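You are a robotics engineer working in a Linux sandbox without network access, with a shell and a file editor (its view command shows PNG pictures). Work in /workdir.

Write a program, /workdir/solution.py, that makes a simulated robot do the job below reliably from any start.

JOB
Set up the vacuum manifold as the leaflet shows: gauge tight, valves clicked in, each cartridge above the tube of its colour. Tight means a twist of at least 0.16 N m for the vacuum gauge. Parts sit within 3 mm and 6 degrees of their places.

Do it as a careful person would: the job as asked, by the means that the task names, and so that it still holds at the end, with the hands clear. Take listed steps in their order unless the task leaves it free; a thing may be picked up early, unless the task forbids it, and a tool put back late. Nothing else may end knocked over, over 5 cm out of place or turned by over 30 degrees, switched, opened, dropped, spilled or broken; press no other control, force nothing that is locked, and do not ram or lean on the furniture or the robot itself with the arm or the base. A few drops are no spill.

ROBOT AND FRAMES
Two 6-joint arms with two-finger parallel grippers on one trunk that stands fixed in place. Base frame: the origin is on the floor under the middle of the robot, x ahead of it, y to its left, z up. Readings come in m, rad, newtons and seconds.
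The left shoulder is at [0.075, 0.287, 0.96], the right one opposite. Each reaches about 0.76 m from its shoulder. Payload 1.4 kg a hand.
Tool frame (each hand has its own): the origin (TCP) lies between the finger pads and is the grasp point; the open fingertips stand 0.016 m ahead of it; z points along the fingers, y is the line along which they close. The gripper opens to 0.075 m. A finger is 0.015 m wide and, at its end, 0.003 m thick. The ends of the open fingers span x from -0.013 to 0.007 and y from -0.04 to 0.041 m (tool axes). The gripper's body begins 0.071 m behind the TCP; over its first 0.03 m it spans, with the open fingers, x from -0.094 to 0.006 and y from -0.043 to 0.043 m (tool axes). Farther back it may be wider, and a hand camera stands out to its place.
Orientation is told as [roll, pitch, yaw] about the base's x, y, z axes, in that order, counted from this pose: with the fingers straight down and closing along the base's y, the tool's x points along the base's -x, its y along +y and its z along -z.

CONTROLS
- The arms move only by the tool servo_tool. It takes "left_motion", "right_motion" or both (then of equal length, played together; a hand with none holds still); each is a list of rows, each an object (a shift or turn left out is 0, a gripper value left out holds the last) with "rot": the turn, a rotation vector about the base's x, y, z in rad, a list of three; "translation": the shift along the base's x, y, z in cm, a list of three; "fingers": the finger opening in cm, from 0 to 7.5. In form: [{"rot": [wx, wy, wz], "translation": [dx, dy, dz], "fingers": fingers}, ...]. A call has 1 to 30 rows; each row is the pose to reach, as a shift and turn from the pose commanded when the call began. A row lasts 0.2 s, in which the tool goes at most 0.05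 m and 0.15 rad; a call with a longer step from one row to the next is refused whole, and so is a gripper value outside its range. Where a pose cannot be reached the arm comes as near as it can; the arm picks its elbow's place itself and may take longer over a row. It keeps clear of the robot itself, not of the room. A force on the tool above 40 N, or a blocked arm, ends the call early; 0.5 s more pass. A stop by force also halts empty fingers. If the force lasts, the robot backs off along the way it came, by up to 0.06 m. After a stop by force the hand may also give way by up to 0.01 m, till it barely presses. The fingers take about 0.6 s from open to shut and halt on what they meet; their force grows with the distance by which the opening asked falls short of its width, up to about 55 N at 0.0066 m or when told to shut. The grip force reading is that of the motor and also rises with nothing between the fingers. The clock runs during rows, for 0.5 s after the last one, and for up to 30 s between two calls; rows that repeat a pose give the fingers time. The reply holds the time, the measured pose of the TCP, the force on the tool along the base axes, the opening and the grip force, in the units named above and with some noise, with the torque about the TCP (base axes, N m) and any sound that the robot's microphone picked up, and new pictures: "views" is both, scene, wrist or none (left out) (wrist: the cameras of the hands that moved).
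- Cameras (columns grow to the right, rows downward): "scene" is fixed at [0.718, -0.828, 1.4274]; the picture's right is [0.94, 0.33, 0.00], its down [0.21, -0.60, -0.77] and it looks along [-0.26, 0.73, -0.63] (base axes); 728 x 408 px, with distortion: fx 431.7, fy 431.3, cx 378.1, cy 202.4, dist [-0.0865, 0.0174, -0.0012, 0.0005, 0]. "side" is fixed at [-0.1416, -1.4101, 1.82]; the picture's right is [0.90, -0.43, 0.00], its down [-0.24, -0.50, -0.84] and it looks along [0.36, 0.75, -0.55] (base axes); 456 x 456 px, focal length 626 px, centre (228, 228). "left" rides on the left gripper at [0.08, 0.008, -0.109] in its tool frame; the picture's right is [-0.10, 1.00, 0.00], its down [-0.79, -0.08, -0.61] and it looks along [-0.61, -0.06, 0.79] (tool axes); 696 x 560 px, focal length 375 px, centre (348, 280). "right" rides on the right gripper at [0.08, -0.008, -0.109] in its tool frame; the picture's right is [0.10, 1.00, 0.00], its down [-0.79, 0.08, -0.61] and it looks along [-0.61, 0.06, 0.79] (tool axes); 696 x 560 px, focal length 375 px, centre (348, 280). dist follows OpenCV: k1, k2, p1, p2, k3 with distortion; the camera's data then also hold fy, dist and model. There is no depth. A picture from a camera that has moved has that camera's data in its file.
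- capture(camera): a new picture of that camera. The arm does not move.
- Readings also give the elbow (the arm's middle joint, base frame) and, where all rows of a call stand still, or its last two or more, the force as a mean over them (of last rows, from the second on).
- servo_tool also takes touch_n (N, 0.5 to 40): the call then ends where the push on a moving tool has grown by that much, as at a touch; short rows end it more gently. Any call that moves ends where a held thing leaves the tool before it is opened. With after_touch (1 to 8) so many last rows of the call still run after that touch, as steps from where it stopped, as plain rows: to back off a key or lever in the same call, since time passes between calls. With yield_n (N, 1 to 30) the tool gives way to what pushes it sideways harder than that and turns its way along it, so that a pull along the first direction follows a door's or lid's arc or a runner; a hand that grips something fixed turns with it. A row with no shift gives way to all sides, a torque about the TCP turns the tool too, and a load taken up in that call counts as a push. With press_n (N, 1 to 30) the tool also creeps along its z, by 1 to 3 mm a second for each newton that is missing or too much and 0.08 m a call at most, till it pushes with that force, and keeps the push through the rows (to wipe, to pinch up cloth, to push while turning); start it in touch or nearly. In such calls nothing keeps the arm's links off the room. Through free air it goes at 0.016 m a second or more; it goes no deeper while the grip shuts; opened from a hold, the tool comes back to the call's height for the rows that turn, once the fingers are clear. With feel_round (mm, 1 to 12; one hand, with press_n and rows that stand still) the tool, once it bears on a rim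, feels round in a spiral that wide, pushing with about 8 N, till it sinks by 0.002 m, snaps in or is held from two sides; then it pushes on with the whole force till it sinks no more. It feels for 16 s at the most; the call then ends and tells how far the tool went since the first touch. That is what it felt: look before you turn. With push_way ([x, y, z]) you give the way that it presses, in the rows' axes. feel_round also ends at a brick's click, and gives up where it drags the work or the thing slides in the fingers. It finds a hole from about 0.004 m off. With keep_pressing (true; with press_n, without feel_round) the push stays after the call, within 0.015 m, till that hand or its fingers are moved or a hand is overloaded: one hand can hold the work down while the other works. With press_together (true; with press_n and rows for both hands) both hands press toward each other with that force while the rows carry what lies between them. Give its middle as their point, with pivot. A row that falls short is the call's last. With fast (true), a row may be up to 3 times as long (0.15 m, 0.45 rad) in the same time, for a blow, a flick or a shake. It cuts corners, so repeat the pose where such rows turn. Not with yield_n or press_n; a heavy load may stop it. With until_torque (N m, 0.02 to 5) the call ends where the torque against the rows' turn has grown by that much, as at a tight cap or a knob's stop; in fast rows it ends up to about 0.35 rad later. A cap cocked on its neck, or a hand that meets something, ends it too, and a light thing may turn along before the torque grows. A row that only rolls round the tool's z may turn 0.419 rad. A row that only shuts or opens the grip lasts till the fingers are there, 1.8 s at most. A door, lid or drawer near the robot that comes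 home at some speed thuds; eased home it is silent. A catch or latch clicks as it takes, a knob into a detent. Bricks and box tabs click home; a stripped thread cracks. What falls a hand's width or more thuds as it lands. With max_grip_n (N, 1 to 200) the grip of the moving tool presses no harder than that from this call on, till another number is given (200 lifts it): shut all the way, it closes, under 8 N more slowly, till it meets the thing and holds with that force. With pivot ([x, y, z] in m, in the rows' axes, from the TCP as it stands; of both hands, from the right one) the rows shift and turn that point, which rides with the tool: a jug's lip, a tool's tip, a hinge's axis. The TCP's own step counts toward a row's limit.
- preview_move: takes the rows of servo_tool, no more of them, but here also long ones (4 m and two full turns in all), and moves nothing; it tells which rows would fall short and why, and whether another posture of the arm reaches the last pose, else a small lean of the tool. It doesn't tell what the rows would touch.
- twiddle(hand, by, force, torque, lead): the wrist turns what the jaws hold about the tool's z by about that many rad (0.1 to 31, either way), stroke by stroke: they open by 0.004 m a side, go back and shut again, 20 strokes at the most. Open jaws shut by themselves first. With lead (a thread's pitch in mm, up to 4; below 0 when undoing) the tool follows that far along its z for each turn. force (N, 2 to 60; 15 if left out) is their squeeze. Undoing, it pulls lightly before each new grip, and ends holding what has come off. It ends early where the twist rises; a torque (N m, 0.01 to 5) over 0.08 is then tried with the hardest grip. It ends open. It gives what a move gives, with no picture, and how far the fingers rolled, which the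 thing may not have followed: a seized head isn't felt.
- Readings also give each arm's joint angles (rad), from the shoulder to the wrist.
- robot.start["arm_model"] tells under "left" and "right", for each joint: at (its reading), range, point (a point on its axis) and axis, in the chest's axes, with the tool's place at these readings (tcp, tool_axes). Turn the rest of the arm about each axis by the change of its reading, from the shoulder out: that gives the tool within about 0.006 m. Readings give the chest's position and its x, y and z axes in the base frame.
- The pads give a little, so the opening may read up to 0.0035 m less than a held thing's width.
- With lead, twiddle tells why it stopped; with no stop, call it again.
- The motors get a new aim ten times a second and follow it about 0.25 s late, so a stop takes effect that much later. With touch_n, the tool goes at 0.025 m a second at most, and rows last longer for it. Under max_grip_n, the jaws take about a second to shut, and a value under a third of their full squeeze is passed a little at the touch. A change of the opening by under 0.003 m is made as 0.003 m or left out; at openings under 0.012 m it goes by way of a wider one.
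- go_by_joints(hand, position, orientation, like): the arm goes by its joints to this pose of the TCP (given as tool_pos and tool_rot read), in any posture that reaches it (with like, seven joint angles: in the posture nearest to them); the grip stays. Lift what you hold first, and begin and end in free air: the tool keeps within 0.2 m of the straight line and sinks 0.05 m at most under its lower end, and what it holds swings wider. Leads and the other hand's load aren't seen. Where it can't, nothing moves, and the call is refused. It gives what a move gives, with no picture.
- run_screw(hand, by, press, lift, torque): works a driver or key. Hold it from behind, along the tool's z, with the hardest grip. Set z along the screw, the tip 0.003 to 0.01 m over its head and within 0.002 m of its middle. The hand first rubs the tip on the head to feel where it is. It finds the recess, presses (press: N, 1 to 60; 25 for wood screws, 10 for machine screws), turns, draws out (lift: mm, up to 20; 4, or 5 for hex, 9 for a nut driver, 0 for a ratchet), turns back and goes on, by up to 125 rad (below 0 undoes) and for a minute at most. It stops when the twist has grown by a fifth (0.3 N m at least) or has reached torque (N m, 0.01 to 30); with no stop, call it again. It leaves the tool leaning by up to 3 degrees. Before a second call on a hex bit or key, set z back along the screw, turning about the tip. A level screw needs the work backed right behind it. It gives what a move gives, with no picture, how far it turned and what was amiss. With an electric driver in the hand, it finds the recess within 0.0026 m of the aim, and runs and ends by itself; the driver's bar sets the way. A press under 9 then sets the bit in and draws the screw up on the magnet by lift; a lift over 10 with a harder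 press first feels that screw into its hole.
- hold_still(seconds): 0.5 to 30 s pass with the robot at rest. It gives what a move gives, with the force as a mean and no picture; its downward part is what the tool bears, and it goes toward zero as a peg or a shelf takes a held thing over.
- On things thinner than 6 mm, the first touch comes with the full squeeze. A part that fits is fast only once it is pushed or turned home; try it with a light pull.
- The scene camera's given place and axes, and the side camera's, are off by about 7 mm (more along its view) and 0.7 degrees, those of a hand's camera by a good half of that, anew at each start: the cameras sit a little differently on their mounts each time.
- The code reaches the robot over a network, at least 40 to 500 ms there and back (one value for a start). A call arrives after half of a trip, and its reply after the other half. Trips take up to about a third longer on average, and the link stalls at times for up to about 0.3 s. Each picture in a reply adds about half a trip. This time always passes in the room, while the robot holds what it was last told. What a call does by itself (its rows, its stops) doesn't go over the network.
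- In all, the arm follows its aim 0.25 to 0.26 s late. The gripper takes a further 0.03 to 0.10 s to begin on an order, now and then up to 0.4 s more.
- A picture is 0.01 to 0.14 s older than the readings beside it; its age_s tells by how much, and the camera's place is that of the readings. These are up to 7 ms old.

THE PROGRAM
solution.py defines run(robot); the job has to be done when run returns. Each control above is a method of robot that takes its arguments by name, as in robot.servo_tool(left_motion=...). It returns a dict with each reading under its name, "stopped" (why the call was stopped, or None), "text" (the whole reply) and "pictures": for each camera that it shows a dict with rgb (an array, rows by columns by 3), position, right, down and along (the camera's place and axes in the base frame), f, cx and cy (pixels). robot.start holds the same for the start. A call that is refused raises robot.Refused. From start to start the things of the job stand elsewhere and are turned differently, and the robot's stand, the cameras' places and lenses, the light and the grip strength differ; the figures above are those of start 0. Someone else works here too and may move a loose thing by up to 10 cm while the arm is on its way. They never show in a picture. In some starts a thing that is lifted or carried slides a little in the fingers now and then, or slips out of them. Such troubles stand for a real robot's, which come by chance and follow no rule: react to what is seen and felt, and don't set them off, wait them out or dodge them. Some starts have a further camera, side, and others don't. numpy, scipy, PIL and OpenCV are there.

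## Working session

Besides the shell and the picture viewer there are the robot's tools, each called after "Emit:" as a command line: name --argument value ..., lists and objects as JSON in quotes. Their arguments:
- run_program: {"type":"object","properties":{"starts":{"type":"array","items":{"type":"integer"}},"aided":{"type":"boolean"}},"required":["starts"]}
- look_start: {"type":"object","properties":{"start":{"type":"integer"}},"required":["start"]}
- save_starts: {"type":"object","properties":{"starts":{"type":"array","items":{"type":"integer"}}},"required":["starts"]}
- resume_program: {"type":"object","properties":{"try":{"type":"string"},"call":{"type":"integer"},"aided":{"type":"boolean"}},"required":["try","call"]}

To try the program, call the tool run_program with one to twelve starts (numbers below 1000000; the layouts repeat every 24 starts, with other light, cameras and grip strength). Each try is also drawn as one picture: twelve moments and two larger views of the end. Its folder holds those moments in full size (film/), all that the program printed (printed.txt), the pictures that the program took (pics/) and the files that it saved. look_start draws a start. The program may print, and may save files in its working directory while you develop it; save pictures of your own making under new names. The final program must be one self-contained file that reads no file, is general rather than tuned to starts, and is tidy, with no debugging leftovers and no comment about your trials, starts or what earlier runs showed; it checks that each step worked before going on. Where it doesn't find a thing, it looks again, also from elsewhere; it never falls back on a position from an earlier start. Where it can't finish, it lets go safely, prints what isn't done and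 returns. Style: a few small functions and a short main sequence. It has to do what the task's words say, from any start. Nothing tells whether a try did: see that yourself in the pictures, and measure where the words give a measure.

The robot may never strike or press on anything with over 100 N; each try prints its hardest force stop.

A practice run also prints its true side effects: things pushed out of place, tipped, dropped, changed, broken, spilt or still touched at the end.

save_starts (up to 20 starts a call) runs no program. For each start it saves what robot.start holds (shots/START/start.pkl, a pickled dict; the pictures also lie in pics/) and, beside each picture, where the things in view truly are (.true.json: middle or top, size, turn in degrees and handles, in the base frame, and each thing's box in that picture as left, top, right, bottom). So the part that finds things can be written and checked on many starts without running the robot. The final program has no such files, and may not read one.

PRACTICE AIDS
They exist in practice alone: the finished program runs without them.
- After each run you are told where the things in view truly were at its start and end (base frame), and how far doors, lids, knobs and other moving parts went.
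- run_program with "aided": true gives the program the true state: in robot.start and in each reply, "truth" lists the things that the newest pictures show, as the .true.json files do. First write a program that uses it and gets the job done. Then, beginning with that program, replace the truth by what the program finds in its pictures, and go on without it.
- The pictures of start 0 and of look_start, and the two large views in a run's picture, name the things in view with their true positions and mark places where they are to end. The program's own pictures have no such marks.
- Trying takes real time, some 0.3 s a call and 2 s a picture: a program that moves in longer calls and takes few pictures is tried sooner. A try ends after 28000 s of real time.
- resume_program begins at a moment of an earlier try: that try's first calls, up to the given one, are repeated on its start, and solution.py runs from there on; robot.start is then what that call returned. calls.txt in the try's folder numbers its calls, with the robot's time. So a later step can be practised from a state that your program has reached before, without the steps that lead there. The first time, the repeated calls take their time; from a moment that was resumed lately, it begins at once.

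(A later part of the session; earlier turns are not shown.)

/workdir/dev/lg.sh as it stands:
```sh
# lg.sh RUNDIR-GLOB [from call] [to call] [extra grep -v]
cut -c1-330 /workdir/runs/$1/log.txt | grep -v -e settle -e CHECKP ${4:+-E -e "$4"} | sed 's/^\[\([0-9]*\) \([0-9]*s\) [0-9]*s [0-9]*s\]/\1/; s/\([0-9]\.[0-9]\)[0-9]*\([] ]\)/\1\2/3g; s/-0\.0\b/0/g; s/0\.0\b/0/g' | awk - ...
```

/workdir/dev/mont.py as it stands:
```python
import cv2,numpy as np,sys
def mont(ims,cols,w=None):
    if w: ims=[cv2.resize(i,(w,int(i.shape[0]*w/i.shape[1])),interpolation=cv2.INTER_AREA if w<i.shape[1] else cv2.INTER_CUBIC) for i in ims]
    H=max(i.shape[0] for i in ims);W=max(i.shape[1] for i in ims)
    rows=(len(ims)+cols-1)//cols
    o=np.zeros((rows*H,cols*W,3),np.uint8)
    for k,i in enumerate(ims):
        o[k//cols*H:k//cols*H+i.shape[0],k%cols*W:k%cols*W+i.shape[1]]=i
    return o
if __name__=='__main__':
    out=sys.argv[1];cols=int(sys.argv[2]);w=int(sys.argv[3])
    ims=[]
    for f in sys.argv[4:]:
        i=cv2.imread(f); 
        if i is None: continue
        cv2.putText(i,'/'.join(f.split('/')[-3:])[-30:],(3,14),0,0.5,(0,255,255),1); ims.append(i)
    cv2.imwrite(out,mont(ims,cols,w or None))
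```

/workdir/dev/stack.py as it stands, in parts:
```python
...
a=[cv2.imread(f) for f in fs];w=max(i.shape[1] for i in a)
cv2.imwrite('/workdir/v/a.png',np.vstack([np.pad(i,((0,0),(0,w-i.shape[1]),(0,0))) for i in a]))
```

```bash
cd /workdir; bash dev/lg.sh 031_start7 51 99999 "press|heard|lowered.*False| grip 1[2-5]" | cut -c1-170 | sed 's/@.*//' | head -95
```

```text
52 spot 0.8 840 [1.5 -0.1 -0] [0 0 0.1]
57 grip 9.6 [0.312 -0.1 -0.8]
59 in hand 9.6 0.79 839 [-0.4 0 -0.6] [-0 -1 -0.1]
64 line up 0.81 (0.58) [0.2 0.5 1.9] [0 -0.1 -0.1] vs plan [-0.7 0 0]
71   lowered -0.001 True [2.2 0.9 0.4] [0.1 -0.3 0]
76 seated rack True 0.83 1579 [-1 1.5 0.3] [0.8 0 -0.1]
76 plan valve left 2.43 [0 0 21] 1.15 0.92
79 spot 0.96 67 [-0.707 -0.7 0] [0 0 0]
84 in hand 13.2 0.96 76 [0 -0.1 -0.1] [0 0.8 0]
90 set down valve [0.388 0.362 0.7]
90 plan valve right 1.99 [0 0 21] 1.65 0.23
92 spot 0.89 68 [-0.139 0.9 0] [-0 -0 -0.6]
97 in hand 13.3 0.79 66 [-2 0.5 1.4] [-0.4 -2 0.2]
103 set down valve [0.393 -0.453 0.7]
103 plan tank left 0.81 [0 -43.5 88] 0 0.5
105 spot 0.34 511 [1.1 1.9 -0] [0 0 0]
105 TROUBLE Astray the tank isn't where it was 
147 stock 20 missing ()
147 plan tank left 0.83 [0 -43.5 88] 0.1 0.4
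149 spot 0.46 492 [1.9 -0.2 -0] [0 0 0]
154 grip 7.9 [-0.5 -1.2 -0.8]
156 slid [-141.9 0.2 0] [-135.2 1.6 -0.4] [-0.2 -0.9 0.1]
164 inspect [0.416 0.1] -89.8 ((rack 0.7 1887) (tank 0.4 1462))
164 plan red tube right 1.44 [0 0 68] 0.33 0.089
166 spot 0.99 70 [4.6 -0.6 -0] [0 -0 -1]
171 in hand 14.9 0.95 94 [2.9 -0.2 -2.6] [0.2 4.6 -0.4]
177 line up 0.79 (0.68) [1.5 -3 -3.4] [-0.1 -4.2 0.2] vs plan [-0.7 4.8 2]
182 line up 0.79 (0.69) [-1 -1.4 -0.8] [0.3 1.4 -0.2] vs plan [-1.3 4.4 0.6]
186   lowered -0.001 True [0.1 2.2 1.9] [0.2 -0.2 0.1]
191 seated red tube True 0.79 126 [0.252 -0.3 0.4] [-0.2 0.1 0]
191 plan yellow tube right 0.92 [0 0 68] 0.18 0.24
193 spot 0.94 72 [1.8 0.5 -0] [0 -0 -3.2]
198 in hand 15.2 0.91 87 [-0.1 0.7 1.7] [-0.4 1.5 0.2]
202 line up 0.78 (0.75) [-0.342 0.4 -0.7] [0.7 -2.8 -0.2] vs plan [1.2 2.3 0.5]
212 seated yellow tube True 0.84 103 [-0.106 -0.4 0.4] [-0.3 0.1 -0]
212 plan green tube right 0.63 [0 0 68] 0.18 0.081
214 spot 0.84 71 [-0.32 0 0] [0 0 -0.9]
219 in hand 14.9 0.77 89 [0.2 -0.3 2.4] [0.1 -0.3 0]
224 line up 0.65 (0.72) [0.6 1.4 0.6] [0.3 -1.1 0.2] vs plan [0.2 -0.2 0.2]
230   lowered -0.001 True [1.6 -0.5 0.7] [0.2 0 -0.1]
235 seated green tube True 0.37 108 [0.034 0.3 0.1] [0.4 0.4 -0]
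235 plan blue tube right 0.49 [0 0 68] 0.18 0.085
237 spot 0.57 70 [1.4 0.9 -0] [0 -0 -0.2]
242 in hand 15.2 0.65 99 [1.2 0.9 2.6] [-0.2 0.3 -0.1]
246 line up 0.5 (0.76) [2 0.9 0.1] [-0.4 0 0] vs plan [-1.1 -0.7 0.9]
256 seated blue tube True 0.28 90 [0.4 -0.1 1] [-0.8 -0.8 0]
256 TROUBLE Astray the blue tube doesn't sit at its place 
306 stock 24 missing (blue tube)
306 TROUBLE Astray no blue tube is to be seen 
354 stock 23 missing (blue tube)
354 TROUBLE Astray no blue tube is to be seen 
404 found blue tube 0.47 [0.42 0 0.7] 1 [1.2 -0.8 1.1]
404 stock 24 missing ()
404 plan blue tube left 0.58 [0 0 68] 0.082 0.33
407 spot 0.54 38 [0.468 0 0] [-0 0 -0.1]
412 in hand 14.9 0.84 86 [-1.4 -0.9 3.4] [0.8 1.3 -0.5]
417 line up 0.61 (0.89) [0.3 1.6 -1.8] [0.7 -1.6 -0.1] vs plan [-0.2 -1.3 1.8]
425 seated blue tube True 0.34 82 [0.489 0 -0.8] [-0.2 0 -0]
425 plan purple tube right 0.67 [0 0 68] 0.33 0.06
427 spot 0.71 72 [4.6 0.2 -0] [0 0 -0.6]
434 in hand 14.9 0.76 94 [2.5 0.8 5.3] [-0.4 -0.5 0.2]
440 line up 0.56 (0.8) [-1.6 -2.8 3] [-0.5 -1.7 -0.1] vs plan [3.8 0.3 -3.2]
444 line up 0.53 (0.79) [0.7 0.7 1.1] [0.1 -0.2 0.1] vs plan [4.4 0.2 -3.3]
454 seated purple tube True 0.27 119 [0.306 -0.5 0.3] [0 0 0]
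454 TROUBLE Astray the purple tube doesn't sit at its place 
498 stock 21 missing (purple tube)
498 TROUBLE Astray no purple tube is to be seen 
548 found purple tube 0.44 [0.576 -0.5 0.7] 0 [158.4 -550.2 -48.7]
548 stock 24 missing ()
548 TROUBLE Astray no hand gets at the purple tube 
598 found purple tube 0.43 [0.575 -0.5 0.7] 0 [-0.7 2.6 0.3]
598 stock 24 missing ()
598 TROUBLE Astray no hand gets at the purple tube 
644 stock 22 missing ()
644 TROUBLE Astray no hand gets at the purple tube 
694 stock 24 missing ()
694 TROUBLE Astray no hand gets at the purple tube 
738 stock 21 missing ()
738 TROUBLE Astray no hand gets at the purple tube 
738 plan tank left 0.41 [-1 -47.5 50] 0.2 0.16
741 spot 0.62 702 [-0.066 -0.6 0] [0 0 -0.4]
746 slid [128.1 -1 0] [149.2 21 15.9] [2.7 -5.2 4.5]
753 inspect [0.567 0.12] -89.3 ((rack 0.1 1566) (tank 0 1100) (red tub 0 102) (yellow  0 100) (green t 0 96) (blue tu 0 82))
753 TROUBLE Astray the tank isn't where it was 
799 stock 22 missing ()
799 TROUBLE Astray no hand gets at the tank 
847 stock 23 missing ()
847 TROUBLE Astray no hand gets at the tank 
891 found purple tube 0.42 [0.573 -0.5 0.7] 0 [-2.3 1.2 3.6]
891 stock 21 missing ()
891 TROUBLE Astray no hand gets at the tank 
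935 stock 21 missing ()
935 TROUBLE Astray no hand gets at the tank 
983 stock 23 missing ()
983 TROUBLE Astray no hand gets at the tank 
```

```bash
cd /workdir; cat > dev/mm.py <<'EOF'
"""mm.py cols width run:call ... -> v/a.png (each overlay half scaled)"""
import cv2,numpy as np,sys,glob
from mont import mont
ims=[]
for a in sys.argv[3:]:
    r,*cs=a.split(':')
    for c in cs:
        i=cv2.imread(glob.glob('/workdir/runs/%s/o%04d.jpg'%(r,int(c)))[0]);w=i.shape[1]//2
        for h in i[:,:w],i[:,w:]:
            k=np.argwhere(h.max(2)>12)
            if len(k)>2000:
                h=h[:k[:,0].max()+1,:k[:,1].max()+1];s=int(sys.argv[2])/max(h.shape[:2]);h=cv2.resize(h,None,fx=s,fy=s,interpolation=cv2.INTER_AREA);cv2.putText(h,c,(3,14),0,.5,(0,255,255));ims.append(h)
cv2.imwrite('/workdir/v/a.png',mont(ims,int(sys.argv[1])))
EOF
python3 dev/mm.py 4 330 031_start4:113:115:117:121:721:723:730:736:745:749
```

```text
(no output)
```

View /workdir/v/a.png

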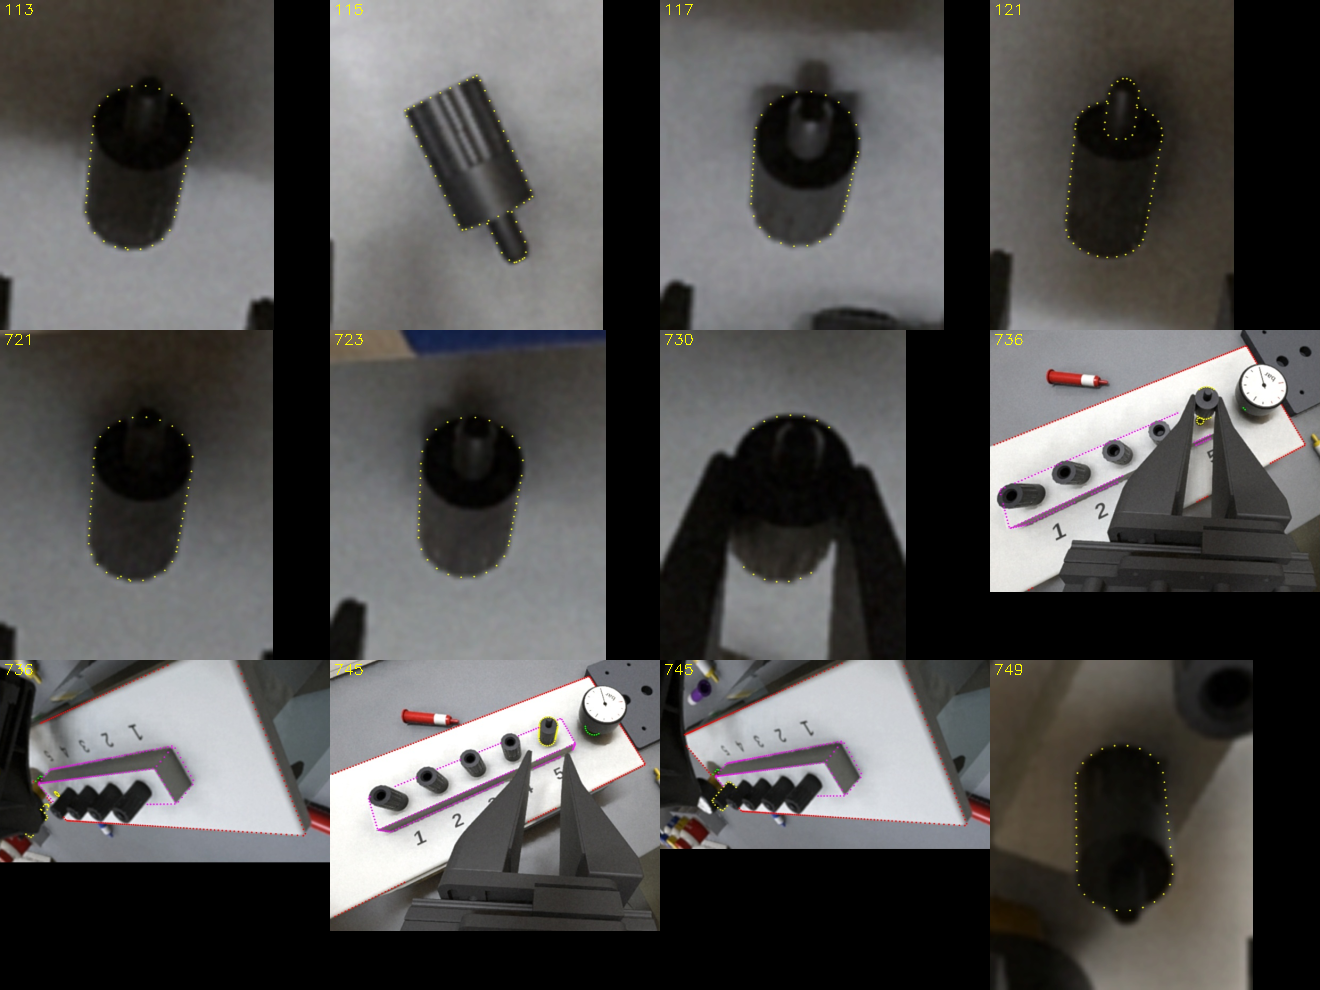

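```bash
cd /workdir; wc -l src/*.py dev/*.py; cat src/a_geometry.py src/b_shapes.py src/c_parts.py
```

```text
   145 src/a_geometry.py
   114 src/b_shapes.py
    86 src/c_parts.py
   320 src/d_vision.py
    58 src/d_vision2.py
    76 src/d_vision3.py
   179 src/e_arms.py
    77 src/f_room.py
   124 src/g_grasp.py
   138 src/h_bench.py
   310 src/i_handling.py
   191 src/j_job.py
    42 dev/ba.py
    31 dev/base0.py
     6 dev/build.py
  1818 dev/core.py
    11 dev/data.py
     2 dev/ed.py
    33 dev/expA.py
    34 dev/expB.py
    16 dev/expC.py
    36 dev/expD.py
     7 dev/expE.py
    28 dev/expF.py
    22 dev/expG.py
    24 dev/expH.py
    12 dev/expI.py
    45 dev/fake.py
    68 dev/fit.py
    14 dev/geo1.py
    13 dev/geo2.py
    20 dev/geo3.py
    19 dev/geo4.py
    22 dev/geo5.py
    50 dev/geo6.py
    45 dev/geo7.py
    21 dev/geo8.py
    15 dev/geo9.py
    13 dev/hard.py
    21 dev/hard2.py
    71 dev/harness.py
     5 dev/job.py
    88 dev/k.py
    21 dev/kin0.py
    11 dev/lanes.py
    25 dev/meas.py
    13 dev/mm.py
    17 dev/mont.py
    17 dev/plans.py
     6 dev/plans0.py
    11 dev/refit.py
    10 dev/rt.py
    41 dev/sfm.py
    43 dev/shapes0.py
     5 dev/stack.py
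    14 dev/stock.py
    10 dev/stock2.py
    58 dev/survey_opt.py
    12 dev/t.py
    14 dev/t2.py
     8 dev/t3.py
     7 dev/t4.py
     9 dev/t5.py
     9 dev/t6.py
    14 dev/t7.py
    66 dev/util.py
    12 dev/vw.py
  4923 total
"""Sets up the vacuum manifold with both arms, guided by the hand cameras."""
import itertools
from collections import Counter, namedtuple
from contextlib import suppress
from functools import cached_property, partial
from operator import itemgetter

import cv2
import numpy as np
from scipy.sparse.csgraph import dijkstra
from scipy.spatial import ConvexHull
from scipy.spatial.distance import cdist
from scipy.spatial.transform import Rotation

MM = 0.001
TABLE = 0.74
UP = np.array([0.0, 0.0, 1.0])
inv, norm = np.linalg.inv, np.linalg.norm


# ---------------------------------------------------------------- poses

def shift(x=0.0, y=0.0, z=0.0):
    T = np.eye(4)
    T[:3, 3] = x, y, z
    return T


def turn(x=0.0, y=0.0, z=0.0):
    T = np.eye(4)
    T[:3, :3] = cv2.Rodrigues(np.array([x, y, z], float))[0]
    return T


def frame(x_axis, z_axis, origin):
    z = unit(z_axis)
    y = unit(np.cross(z, x_axis))
    T = shift(*origin)
    T[:3, :3] = np.column_stack([np.cross(y, z), y, z])
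    return T


def unit(v):
    return v / np.maximum(norm(v, axis=-1, keepdims=True), 1e-12)


def apply(T, points):
    return np.asarray(points) @ T[:3, :3].T + T[:3, 3]


def rotvec(T):
    return Rotation.from_matrix(T[:3, :3]).as_rotvec()


def nudge(six):
    return shift(*six[:3]) @ turn(*six[3:])


def blend(A, B, part):
    origin = A[:3, 3] + part * (B[:3, 3] - A[:3, 3])
    return shift(*origin) @ turn(*part * rotvec(B @ inv(A))) @ shift(*-A[:3, 3]) @ A


def adjoint(T):
    """Turns a small motion (shift, turn) in the axes of T into one in the base frame."""
    R = T[:3, :3]
    return np.block([[R, np.cross(T[:3, 3], R.T).T], [np.zeros((3, 3)), R]])


def heading(v):
    return np.arctan2(v[1], v[0])


# ---------------------------------------------------------------- kinematics

SIGN = {"left": 1, "right": -1}
LOWER = np.array([-2.583, -1.535, 0.30, -1.535, 0.035, -2.059])
UPPER = np.array([3.019, 2.059, 3.054, 1.535, 3.106, 2.059])
STIFFNESS = np.array([80.0, 80.0, 80.0, 10.0, 10.0, 10.0])
UPPER_ARM, FOREARM, WRIST, HAND = 0.264, (0.245, 0.06), 0.074, (0.044, 0.1663)
LINK_MASSES = ((1, 1.4, (0, 0, 0.13)), (2, 1.0, (0.12, 0, 0.055)), (3, 0.45, (0, 0, -0.05)),
               (4, 0.4, (0, 0, -0.02)), (6, 0.75, (-0.035, 0, -0.09)))
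DOWN = np.diag([-1.0, 1.0, -1.0, 1.0])


def shoulder(side):
    return np.array([0.06, 0.3 * SIGN[side], 0.96])


def links(side, q):
    """The frames of the six joints and of the tool."""
    s, half = SIGN[side], np.pi / 2
    steps = (shift(*shoulder(side)) @ turn(z=-s * q[0]), shift(x=0.02) @ turn(y=q[1]),
             shift(z=UPPER_ARM) @ turn(y=q[2] - half), shift(FOREARM[0], 0, FOREARM[1]) @ turn(y=q[3] - half),
             shift(z=-WRIST) @ turn(x=s * (q[4] - half)), turn(z=s * q[5]), shift(-HAND[0], 0, -HAND[1]) @ DOWN)
    return list(itertools.accumulate(steps, np.matmul))


def forward(side, q):
    return links(side, q)[-1]


def inverse(side, T):
    """The joint angles for a tool pose, or None where it is out of reach."""
    s = SIGN[side]
    w = T[:3, 3] - HAND[0] * T[:3, 0] - HAND[1] * T[:3, 2] - shoulder(side)
    M = turn(z=-heading(w)) @ T @ DOWN
    pitch = np.arctan2(M[0, 2], M[2, 2])
    r, z = np.hypot(w[0], w[1]) - 0.02 + WRIST * np.sin(pitch), w[2] + WRIST * np.cos(pitch)
    a, b = UPPER_ARM, np.hypot(*FOREARM)
    cosine = (r * r + z * z - a * a - b * b) / (2 * a * b)
    if abs(cosine) > 1:
        return None
    bend = np.arccos(cosine)
    q2 = np.arctan2(r, z) - np.arctan2(b * np.sin(bend), a + b * cosine)
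    q3 = bend + heading(FOREARM)
    return np.array([-s * heading(w), q2, q3, pitch - q2 - q3 + np.pi,
                     np.pi / 2 - s * np.arcsin(np.clip(M[1, 2], -1, 1)), s * np.arctan2(M[1, 0], M[1, 1])])


def screws(side, q):
    """The motion (shift at the base's origin, turn) that each joint gives; one column a joint."""
    s, frames = SIGN[side], links(side, q)
    local = ((0, 0, -s), (0, 1, 0), (0, 1, 0), (0, 1, 0), (s, 0, 0), (0, 0, s))
    axes = np.array([T[:3, :3] @ axis for T, axis in zip(frames, local)])
    return np.hstack([np.cross([T[:3, 3] for T in frames[:6]], axes), axes]).T


def torques(side, q, force, point):
    return screws(side, q).T @ np.r_[force, np.cross(point, force)]


def gravity(side, q):
    frames, S, load = links(side, q), screws(side, q), np.zeros(6)
    for link, mass, centre in LINK_MASSES:
        x, y, _ = apply(frames[link], centre)
        load[:link + 1] += 9.81 * mass * (S.T @ [0, 0, -1, -y, x, 0])[:link + 1]
    return load


def joint_readings(side, reply):
    """The joint angles of a reply, made finer by the tool's position."""
    q = np.delete(reply[side + "_joint angles"], 2)
    tip, S = forward(side, q)[:3, 3], screws(side, q)
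    return q + np.linalg.lstsq(S[:3] + np.cross(S[3:].T, tip).T, reply[side + "_tool_pos"] - tip, rcond=None)[0]


# ---------------------------------------------------------------- shapes (figures in mm)

class Shape:
    """Convex solids, for hiding and clearance, and the edges that a picture shows of them.

    Each edge has a look: the picture channel that rises towards the edge's inner side.
    """

    def __init__(self, name="", clear=False):
        self.name, self.clear, self.solids, self.lines, self.rounds, self.rings = name, clear, [], [], [], []

    def solid(self, corners, look=None):
        corners = np.array(corners, float) * MM
        hull = ConvexHull(corners)
        planes = np.unique(hull.equations.round(6), axis=0)
        self.solids.append((planes, corners[hull.vertices]))
        on = np.abs(corners @ planes[:, :3].T + planes[:, 3]) < 0.005 * MM
        for i, j in itertools.combinations(hull.vertices if look else (), 2):
            faces = planes[on[i] & on[j], :3]
            if len(faces) == 2 and faces[0] @ faces[1] < 0.97:
                self.lines.append((corners[i], corners[j], faces, look))
        return self

    def box(self, xs, ys, zs, look=None, bevel=0):
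        cuts = ((bevel, 0), (0, bevel)) if bevel else ((0, 0),)
        return self.solid([(x - np.sign(x) * u, y - np.sign(y) * v, z)
                           for x in xs for y in ys for z in zs for u, v in cuts], look)

    def wires(self, xs, ys, zs):
        """The edges of a box of glass."""
        self.lines += [(a, b, np.vstack([np.eye(3), -np.eye(3), faces]), "any")
                       for a, b, faces, _ in Shape().box(xs, ys, zs, "any").lines]
        return self

    def round(self, profile, look=None, at=np.eye(4)):
        """A convex solid of revolution, from its (radius, z) profile."""
        self.solid(apply(at, [(r * MM * np.cos(a), r * MM * np.sin(a), z * MM) for r, z in profile
                              for a in np.arange(12) * np.pi / 6]) / MM)
        if look:
            self.rounds.append((np.array(profile) * MM, at, look))
        return self

    def ring(self, x, y, z, radius, look):
        self.rings.append((np.array([x, y, z]) * MM, radius * MM, look))
        return self

    @cached_property
    def bounds(self):
        corners = np.vstack([corners for _, corners in self.solids])
        return np.array([corners.min(0), corners.max(0)])

    @cached_property
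    def skin(self):
        """Points all over its surface; they lie closer on small solids."""
        patches = []
        for _, corners in self.solids:
            step = np.clip(norm(np.ptp(corners, axis=0)) / 10, 3 * MM, 14 * MM)
            points = np.vstack([corners] + [mesh(corners[face], step / 2) for face in ConvexHull(corners).simplices])
            patches += [corners, points[np.unique((points / step).round(), axis=0, return_index=True)[1]]]
        return np.unique(np.vstack(patches), axis=0)

    def may_hide(self, eye, points):
        rays, middle = points - eye, self.bounds.mean(0) - eye
        along = (rays @ middle / (rays ** 2).sum(1)).clip(0, 1)
        return not self.clear and (norm(rays * along[:, None] - middle, axis=1) < norm(np.ptp(self.bounds, axis=0)) / 2).any()

    def edges(self, eye, step):
        """Yields points, tangents, outward directions and the look of the edges seen from eye."""
        for a, b, faces, look in self.lines:
            facing = faces @ unit(eye - (a + b) / 2)
            if facing.max() > 0.05 and norm(b - a) > step:
                points, out = np.linspace(a, b, 2 * int(norm(b - a) / step) + 1)[1::2], faces.sum(0)
                top = faces[:, 2].argmax()
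                if look != "light":
                    yield points, b - a, out, look if facing.min() < 0 else "any"
                elif faces[top, 2] > 0.4 and facing[top] > 0.05:
                    yield points, b - a, out - (out @ faces[top]) * faces[top], look
        for centre, radius, look in self.rings:
            out = circle(max(10, int(2 * np.pi * radius / step)))
            if unit(eye - centre)[2] > 0.2:
                yield centre + radius * out, np.cross(UP, out), out, look
        for profile, at, look in self.rounds:
            for points, tangents, out in outline(profile, apply(inv(at), eye), step):
                yield apply(at, points), tangents @ at[:3, :3].T, out @ at[:3, :3].T, look


def mesh(triangle, step):
    count = int(norm(np.ptp(triangle, axis=0)) / step) + 1
    return np.array([(i, j, count - i - j) for i in range(count + 1) for j in range(count + 1 - i)]) @ triangle / count


def circle(count):
    angles = np.arange(count) * 2 * np.pi / count
    return np.column_stack([np.cos(angles), np.sin(angles), 0 * angles])


def outline(profile, eye, step):
    """The silhouette of a convex solid of revolution: its flanks and parts of its rims."""
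    slopes = [(0, -1)] + [unit(np.array([z1 - z0, r0 - r1])) for (r0, z0), (r1, z1) in zip(profile, profile[1:])] + [(0, 1)]
    for (r0, z0), (r1, z1), (nr, nz) in zip(profile, profile[1:], slopes[1:]):
        cosine = (r0 - nz / nr * (eye[2] - z0)) / max(np.hypot(eye[0], eye[1]), 1e-9)
        for way in (1, -1) if abs(cosine) < 1 else ():
            angle = heading(eye) + way * np.arccos(cosine)
            out = np.array([np.cos(angle), np.sin(angle), 0])
            a, b = r0 * out + z0 * UP, r1 * out + z1 * UP
            yield np.linspace(a, b, 2 * max(1, int(norm(b - a) / step)) + 1)[1::2], b - a, nr * out + nz * UP
    for (r, z), below, above in zip(profile, slopes, slopes[1:]):
        out = circle(max(10, int(2 * np.pi * r / step)))
        points = r * out + z * UP
        one, other = (nr * out + nz * UP for nr, nz in (below, above))
        rim = ((eye - points) * one).sum(1) * ((eye - points) * other).sum(1) < 0
        yield points[rim], np.cross(UP, out)[rim], (one + other)[rim]


def finger(s):
    pad = [(x, s * y, z) for x, y, z in ((6, 0, 16), (6, 2.2, 16), (-4, 0, 16), (-4, 2.2, 16), (6.5, 0.6, -15),
                                         (6.5, 7.5, -15), (-28, 0.6, -15), (-28, 7.5, -15))]
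    middle = [(x, s * y, z) for x, y, z in ((6.5, 0.6, -15), (6.5, 7.5, -15), (-28, 0.6, -15), (-28, 7.5, -15),
                                            (7, 2, -42), (7, 21, -42), (-56, 2, -42), (-56, 21, -42))]
    root = [(x, s * y, z) for x, y, z in ((7, 2, -42), (7, 21, -42), (-56, 2, -42), (-56, 21, -42), (7, 2, -56), (7, 25, -56),
                                          (-94, 2, -54), (-94, 25, -54), (7, 2, -71), (7, 25, -71), (-94, 2, -71), (-94, 25, -71))]
    return Shape().solid(pad, "dark").solid(middle).solid(root)


FINGERS = {s: finger(s) for s in (1, -1)}
PALM = Shape().box((-94, 7), (-43, 43), (-92, -62))
LINKS = {6: Shape().box((-97, 9), (-46, 46), (-95, -60)).round([(34, -198), (34, -92)], at=shift(-44 * MM))
         .solid([(x, y, z) for x, z in ((88, -97), (104, -119), (83, -135), (67, -114)) for y in (-30, 30)])
         .box((-15, 75), (-13, 13), (-125, -109)),
         3: Shape().box((-45, 58), (-40, 40), (-112, 36)).box((30, 92), (-32, 32), (-106, -42)), 2: Shape().box((-40, 245), (-42, 42), (-10, 95))}
MOUNTS = {side: frame(np.array([-0.0975 * s, 0.9952, 0]), np.array([-0.6087, -0.0597 * s, 0.7912]), (0.08, 0.008 * s, -0.109))
          for side, s in SIGN.items()}
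COLOURS = ("red", "yellow", "green", "blue", "purple")
PLACES = np.arange(-60, 61, 30)


def tank_shape():
    tank, nozzle = Shape("tank", clear=True), shift(z=41.7 * MM) @ turn(y=np.pi / 2)
    tank.box((-130, 130), (-47.5, 47.5), (0, 11)).box((-116, -43), (-47.7, -47.5), (16, 31), "yellow")
    tank.wires((-130, 130), (-47.5, 47.5), (5, 109)).wires((-122, 122), (-39.5, 39.5), (11, 109))
    for s in (1, -1):
        tank.box((-130, 130), (s * 39.5, s * 47.5), (0, 109)).box((s * 122, s * 130), (-47.5, 47.5), (0, 109))
        tank.ring(s * 116.2, 33.6, 3, 9.4, "dark").ring(s * 116.2, -33.6, 3, 9.4, "dark")
    return tank.round([(10.8, 130), (10.8, 142)], "red", nozzle).round([(3.7, 142), (3.7, 160)], "red", nozzle)


def rack_shape():
    rack = Shape("rack").box((-120.5, 120.5), (-38, 38), (0, 3.6), "light", bevel=6)
    rack.box((-90, 90), (-16, 16), (46, 52), "any").box((-85, 85), (-15, 15), (3.6, 10), "any")
    rack.box((90, 100), (-16, 16), (3.6, 92), "any").box((-100, -90), (-16, 16), (3.6, 92), "any")
    for x in PLACES:
        rack.ring(x, 0, 52, 8.3, "any")
    return rack


def cover_shape():
    cover, stud = Shape("cover").box((-135, 135), (-52.5, 52.5), (26, 34), "light"), shift(110 * MM)
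    cover.box((-80, 80), (-13, 13), (34, 51), "any").box((-121, 121), (-38.5, 38.5), (0, 26))
    for x in PLACES:
        cover.ring(x, 0, 51, 2.55, "dark")
    return cover.round([(7.9, 34), (7.9, 42)], "yellow", stud).round([(3.9, 42), (3.9, 50.5)], "yellow", stud)


def stand_shape():
    stand = Shape("stand").box((-105, 105), (-75, 75), (0, 20), "any", bevel=2)
    for x, y in STAND_HOLES:
        stand.ring(x, y, 20, 2.5, "dark")
    return stand


def tube_shape(colour):
    return Shape(colour + " tube").round([(3, 0), (6, 2.5), (7.9, 7), (8, 78)], colour)


def cartridge_shape(colour):
    cartridge = Shape(colour + " cartridge").round([(1, 0), (2.2, 1.5), (2.3, 10)], colour)
    cartridge.round([(6.1, 10.2), (7.05, 14.7)], colour).round([(7.05, 14.7), (7.05, 30.7)], "light")
    return cartridge.round([(7.05, 30.7), (7.05, 71.3)], colour).round([(9.8, 71.3), (9.8, 73)], colour)


def leaflet_shape():
    sheet = Shape("leaflet").solid([(x, y, z) for x, z in ((0, 0), (175, 300), (240, 0)) for y in (-211, 211)])
    face, foot, slope = np.array([-0.87, 0, 0.5]), np.array([0, 211, 3]) * MM, np.array([50, 0, 87]) * MM
    sheet.lines.append((foot, foot * (1, -1, 1), np.array([face, -UP]), "light"))
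    for corner in foot, foot * (1, -1, 1):
        sheet.lines.append((corner, corner + slope, np.array([face, 0.3 * unit(corner) - face]), "light"))
    return sheet


STAND_HOLES = list(itertools.product(range(-80, 81, 40), (-52, 52)))
TANK, RACK, COVER, STAND, LEAFLET = tank_shape(), rack_shape(), cover_shape(), stand_shape(), leaflet_shape()
TUBES, CARTRIDGES = [tube_shape(c) for c in COLOURS], [cartridge_shape(c) for c in COLOURS]
VALVE = Shape("valve").round([(1, 0), (2.2, 1.5), (2.35, 9)], "dark").round([(6.8, 9.1), (6.8, 31)], "dark")
SLIM = [*TUBES, *CARTRIDGES, VALVE]
GAUGE = (Shape("gauge").round([(8.4, 0), (8.4, 14)], "yellow").round([(17.8, 14), (17.8, 29)], "dark")
         .ring(0, 0, 30, 16.3, "light"))
KIT = [COVER, RACK, TANK, STAND, LEAFLET, GAUGE, *TUBES, *CARTRIDGES, *[VALVE] * 5]
SLOTS = [shift(x * MM, 0, 4 * MM) for x in range(-80, 81, 40)]
```

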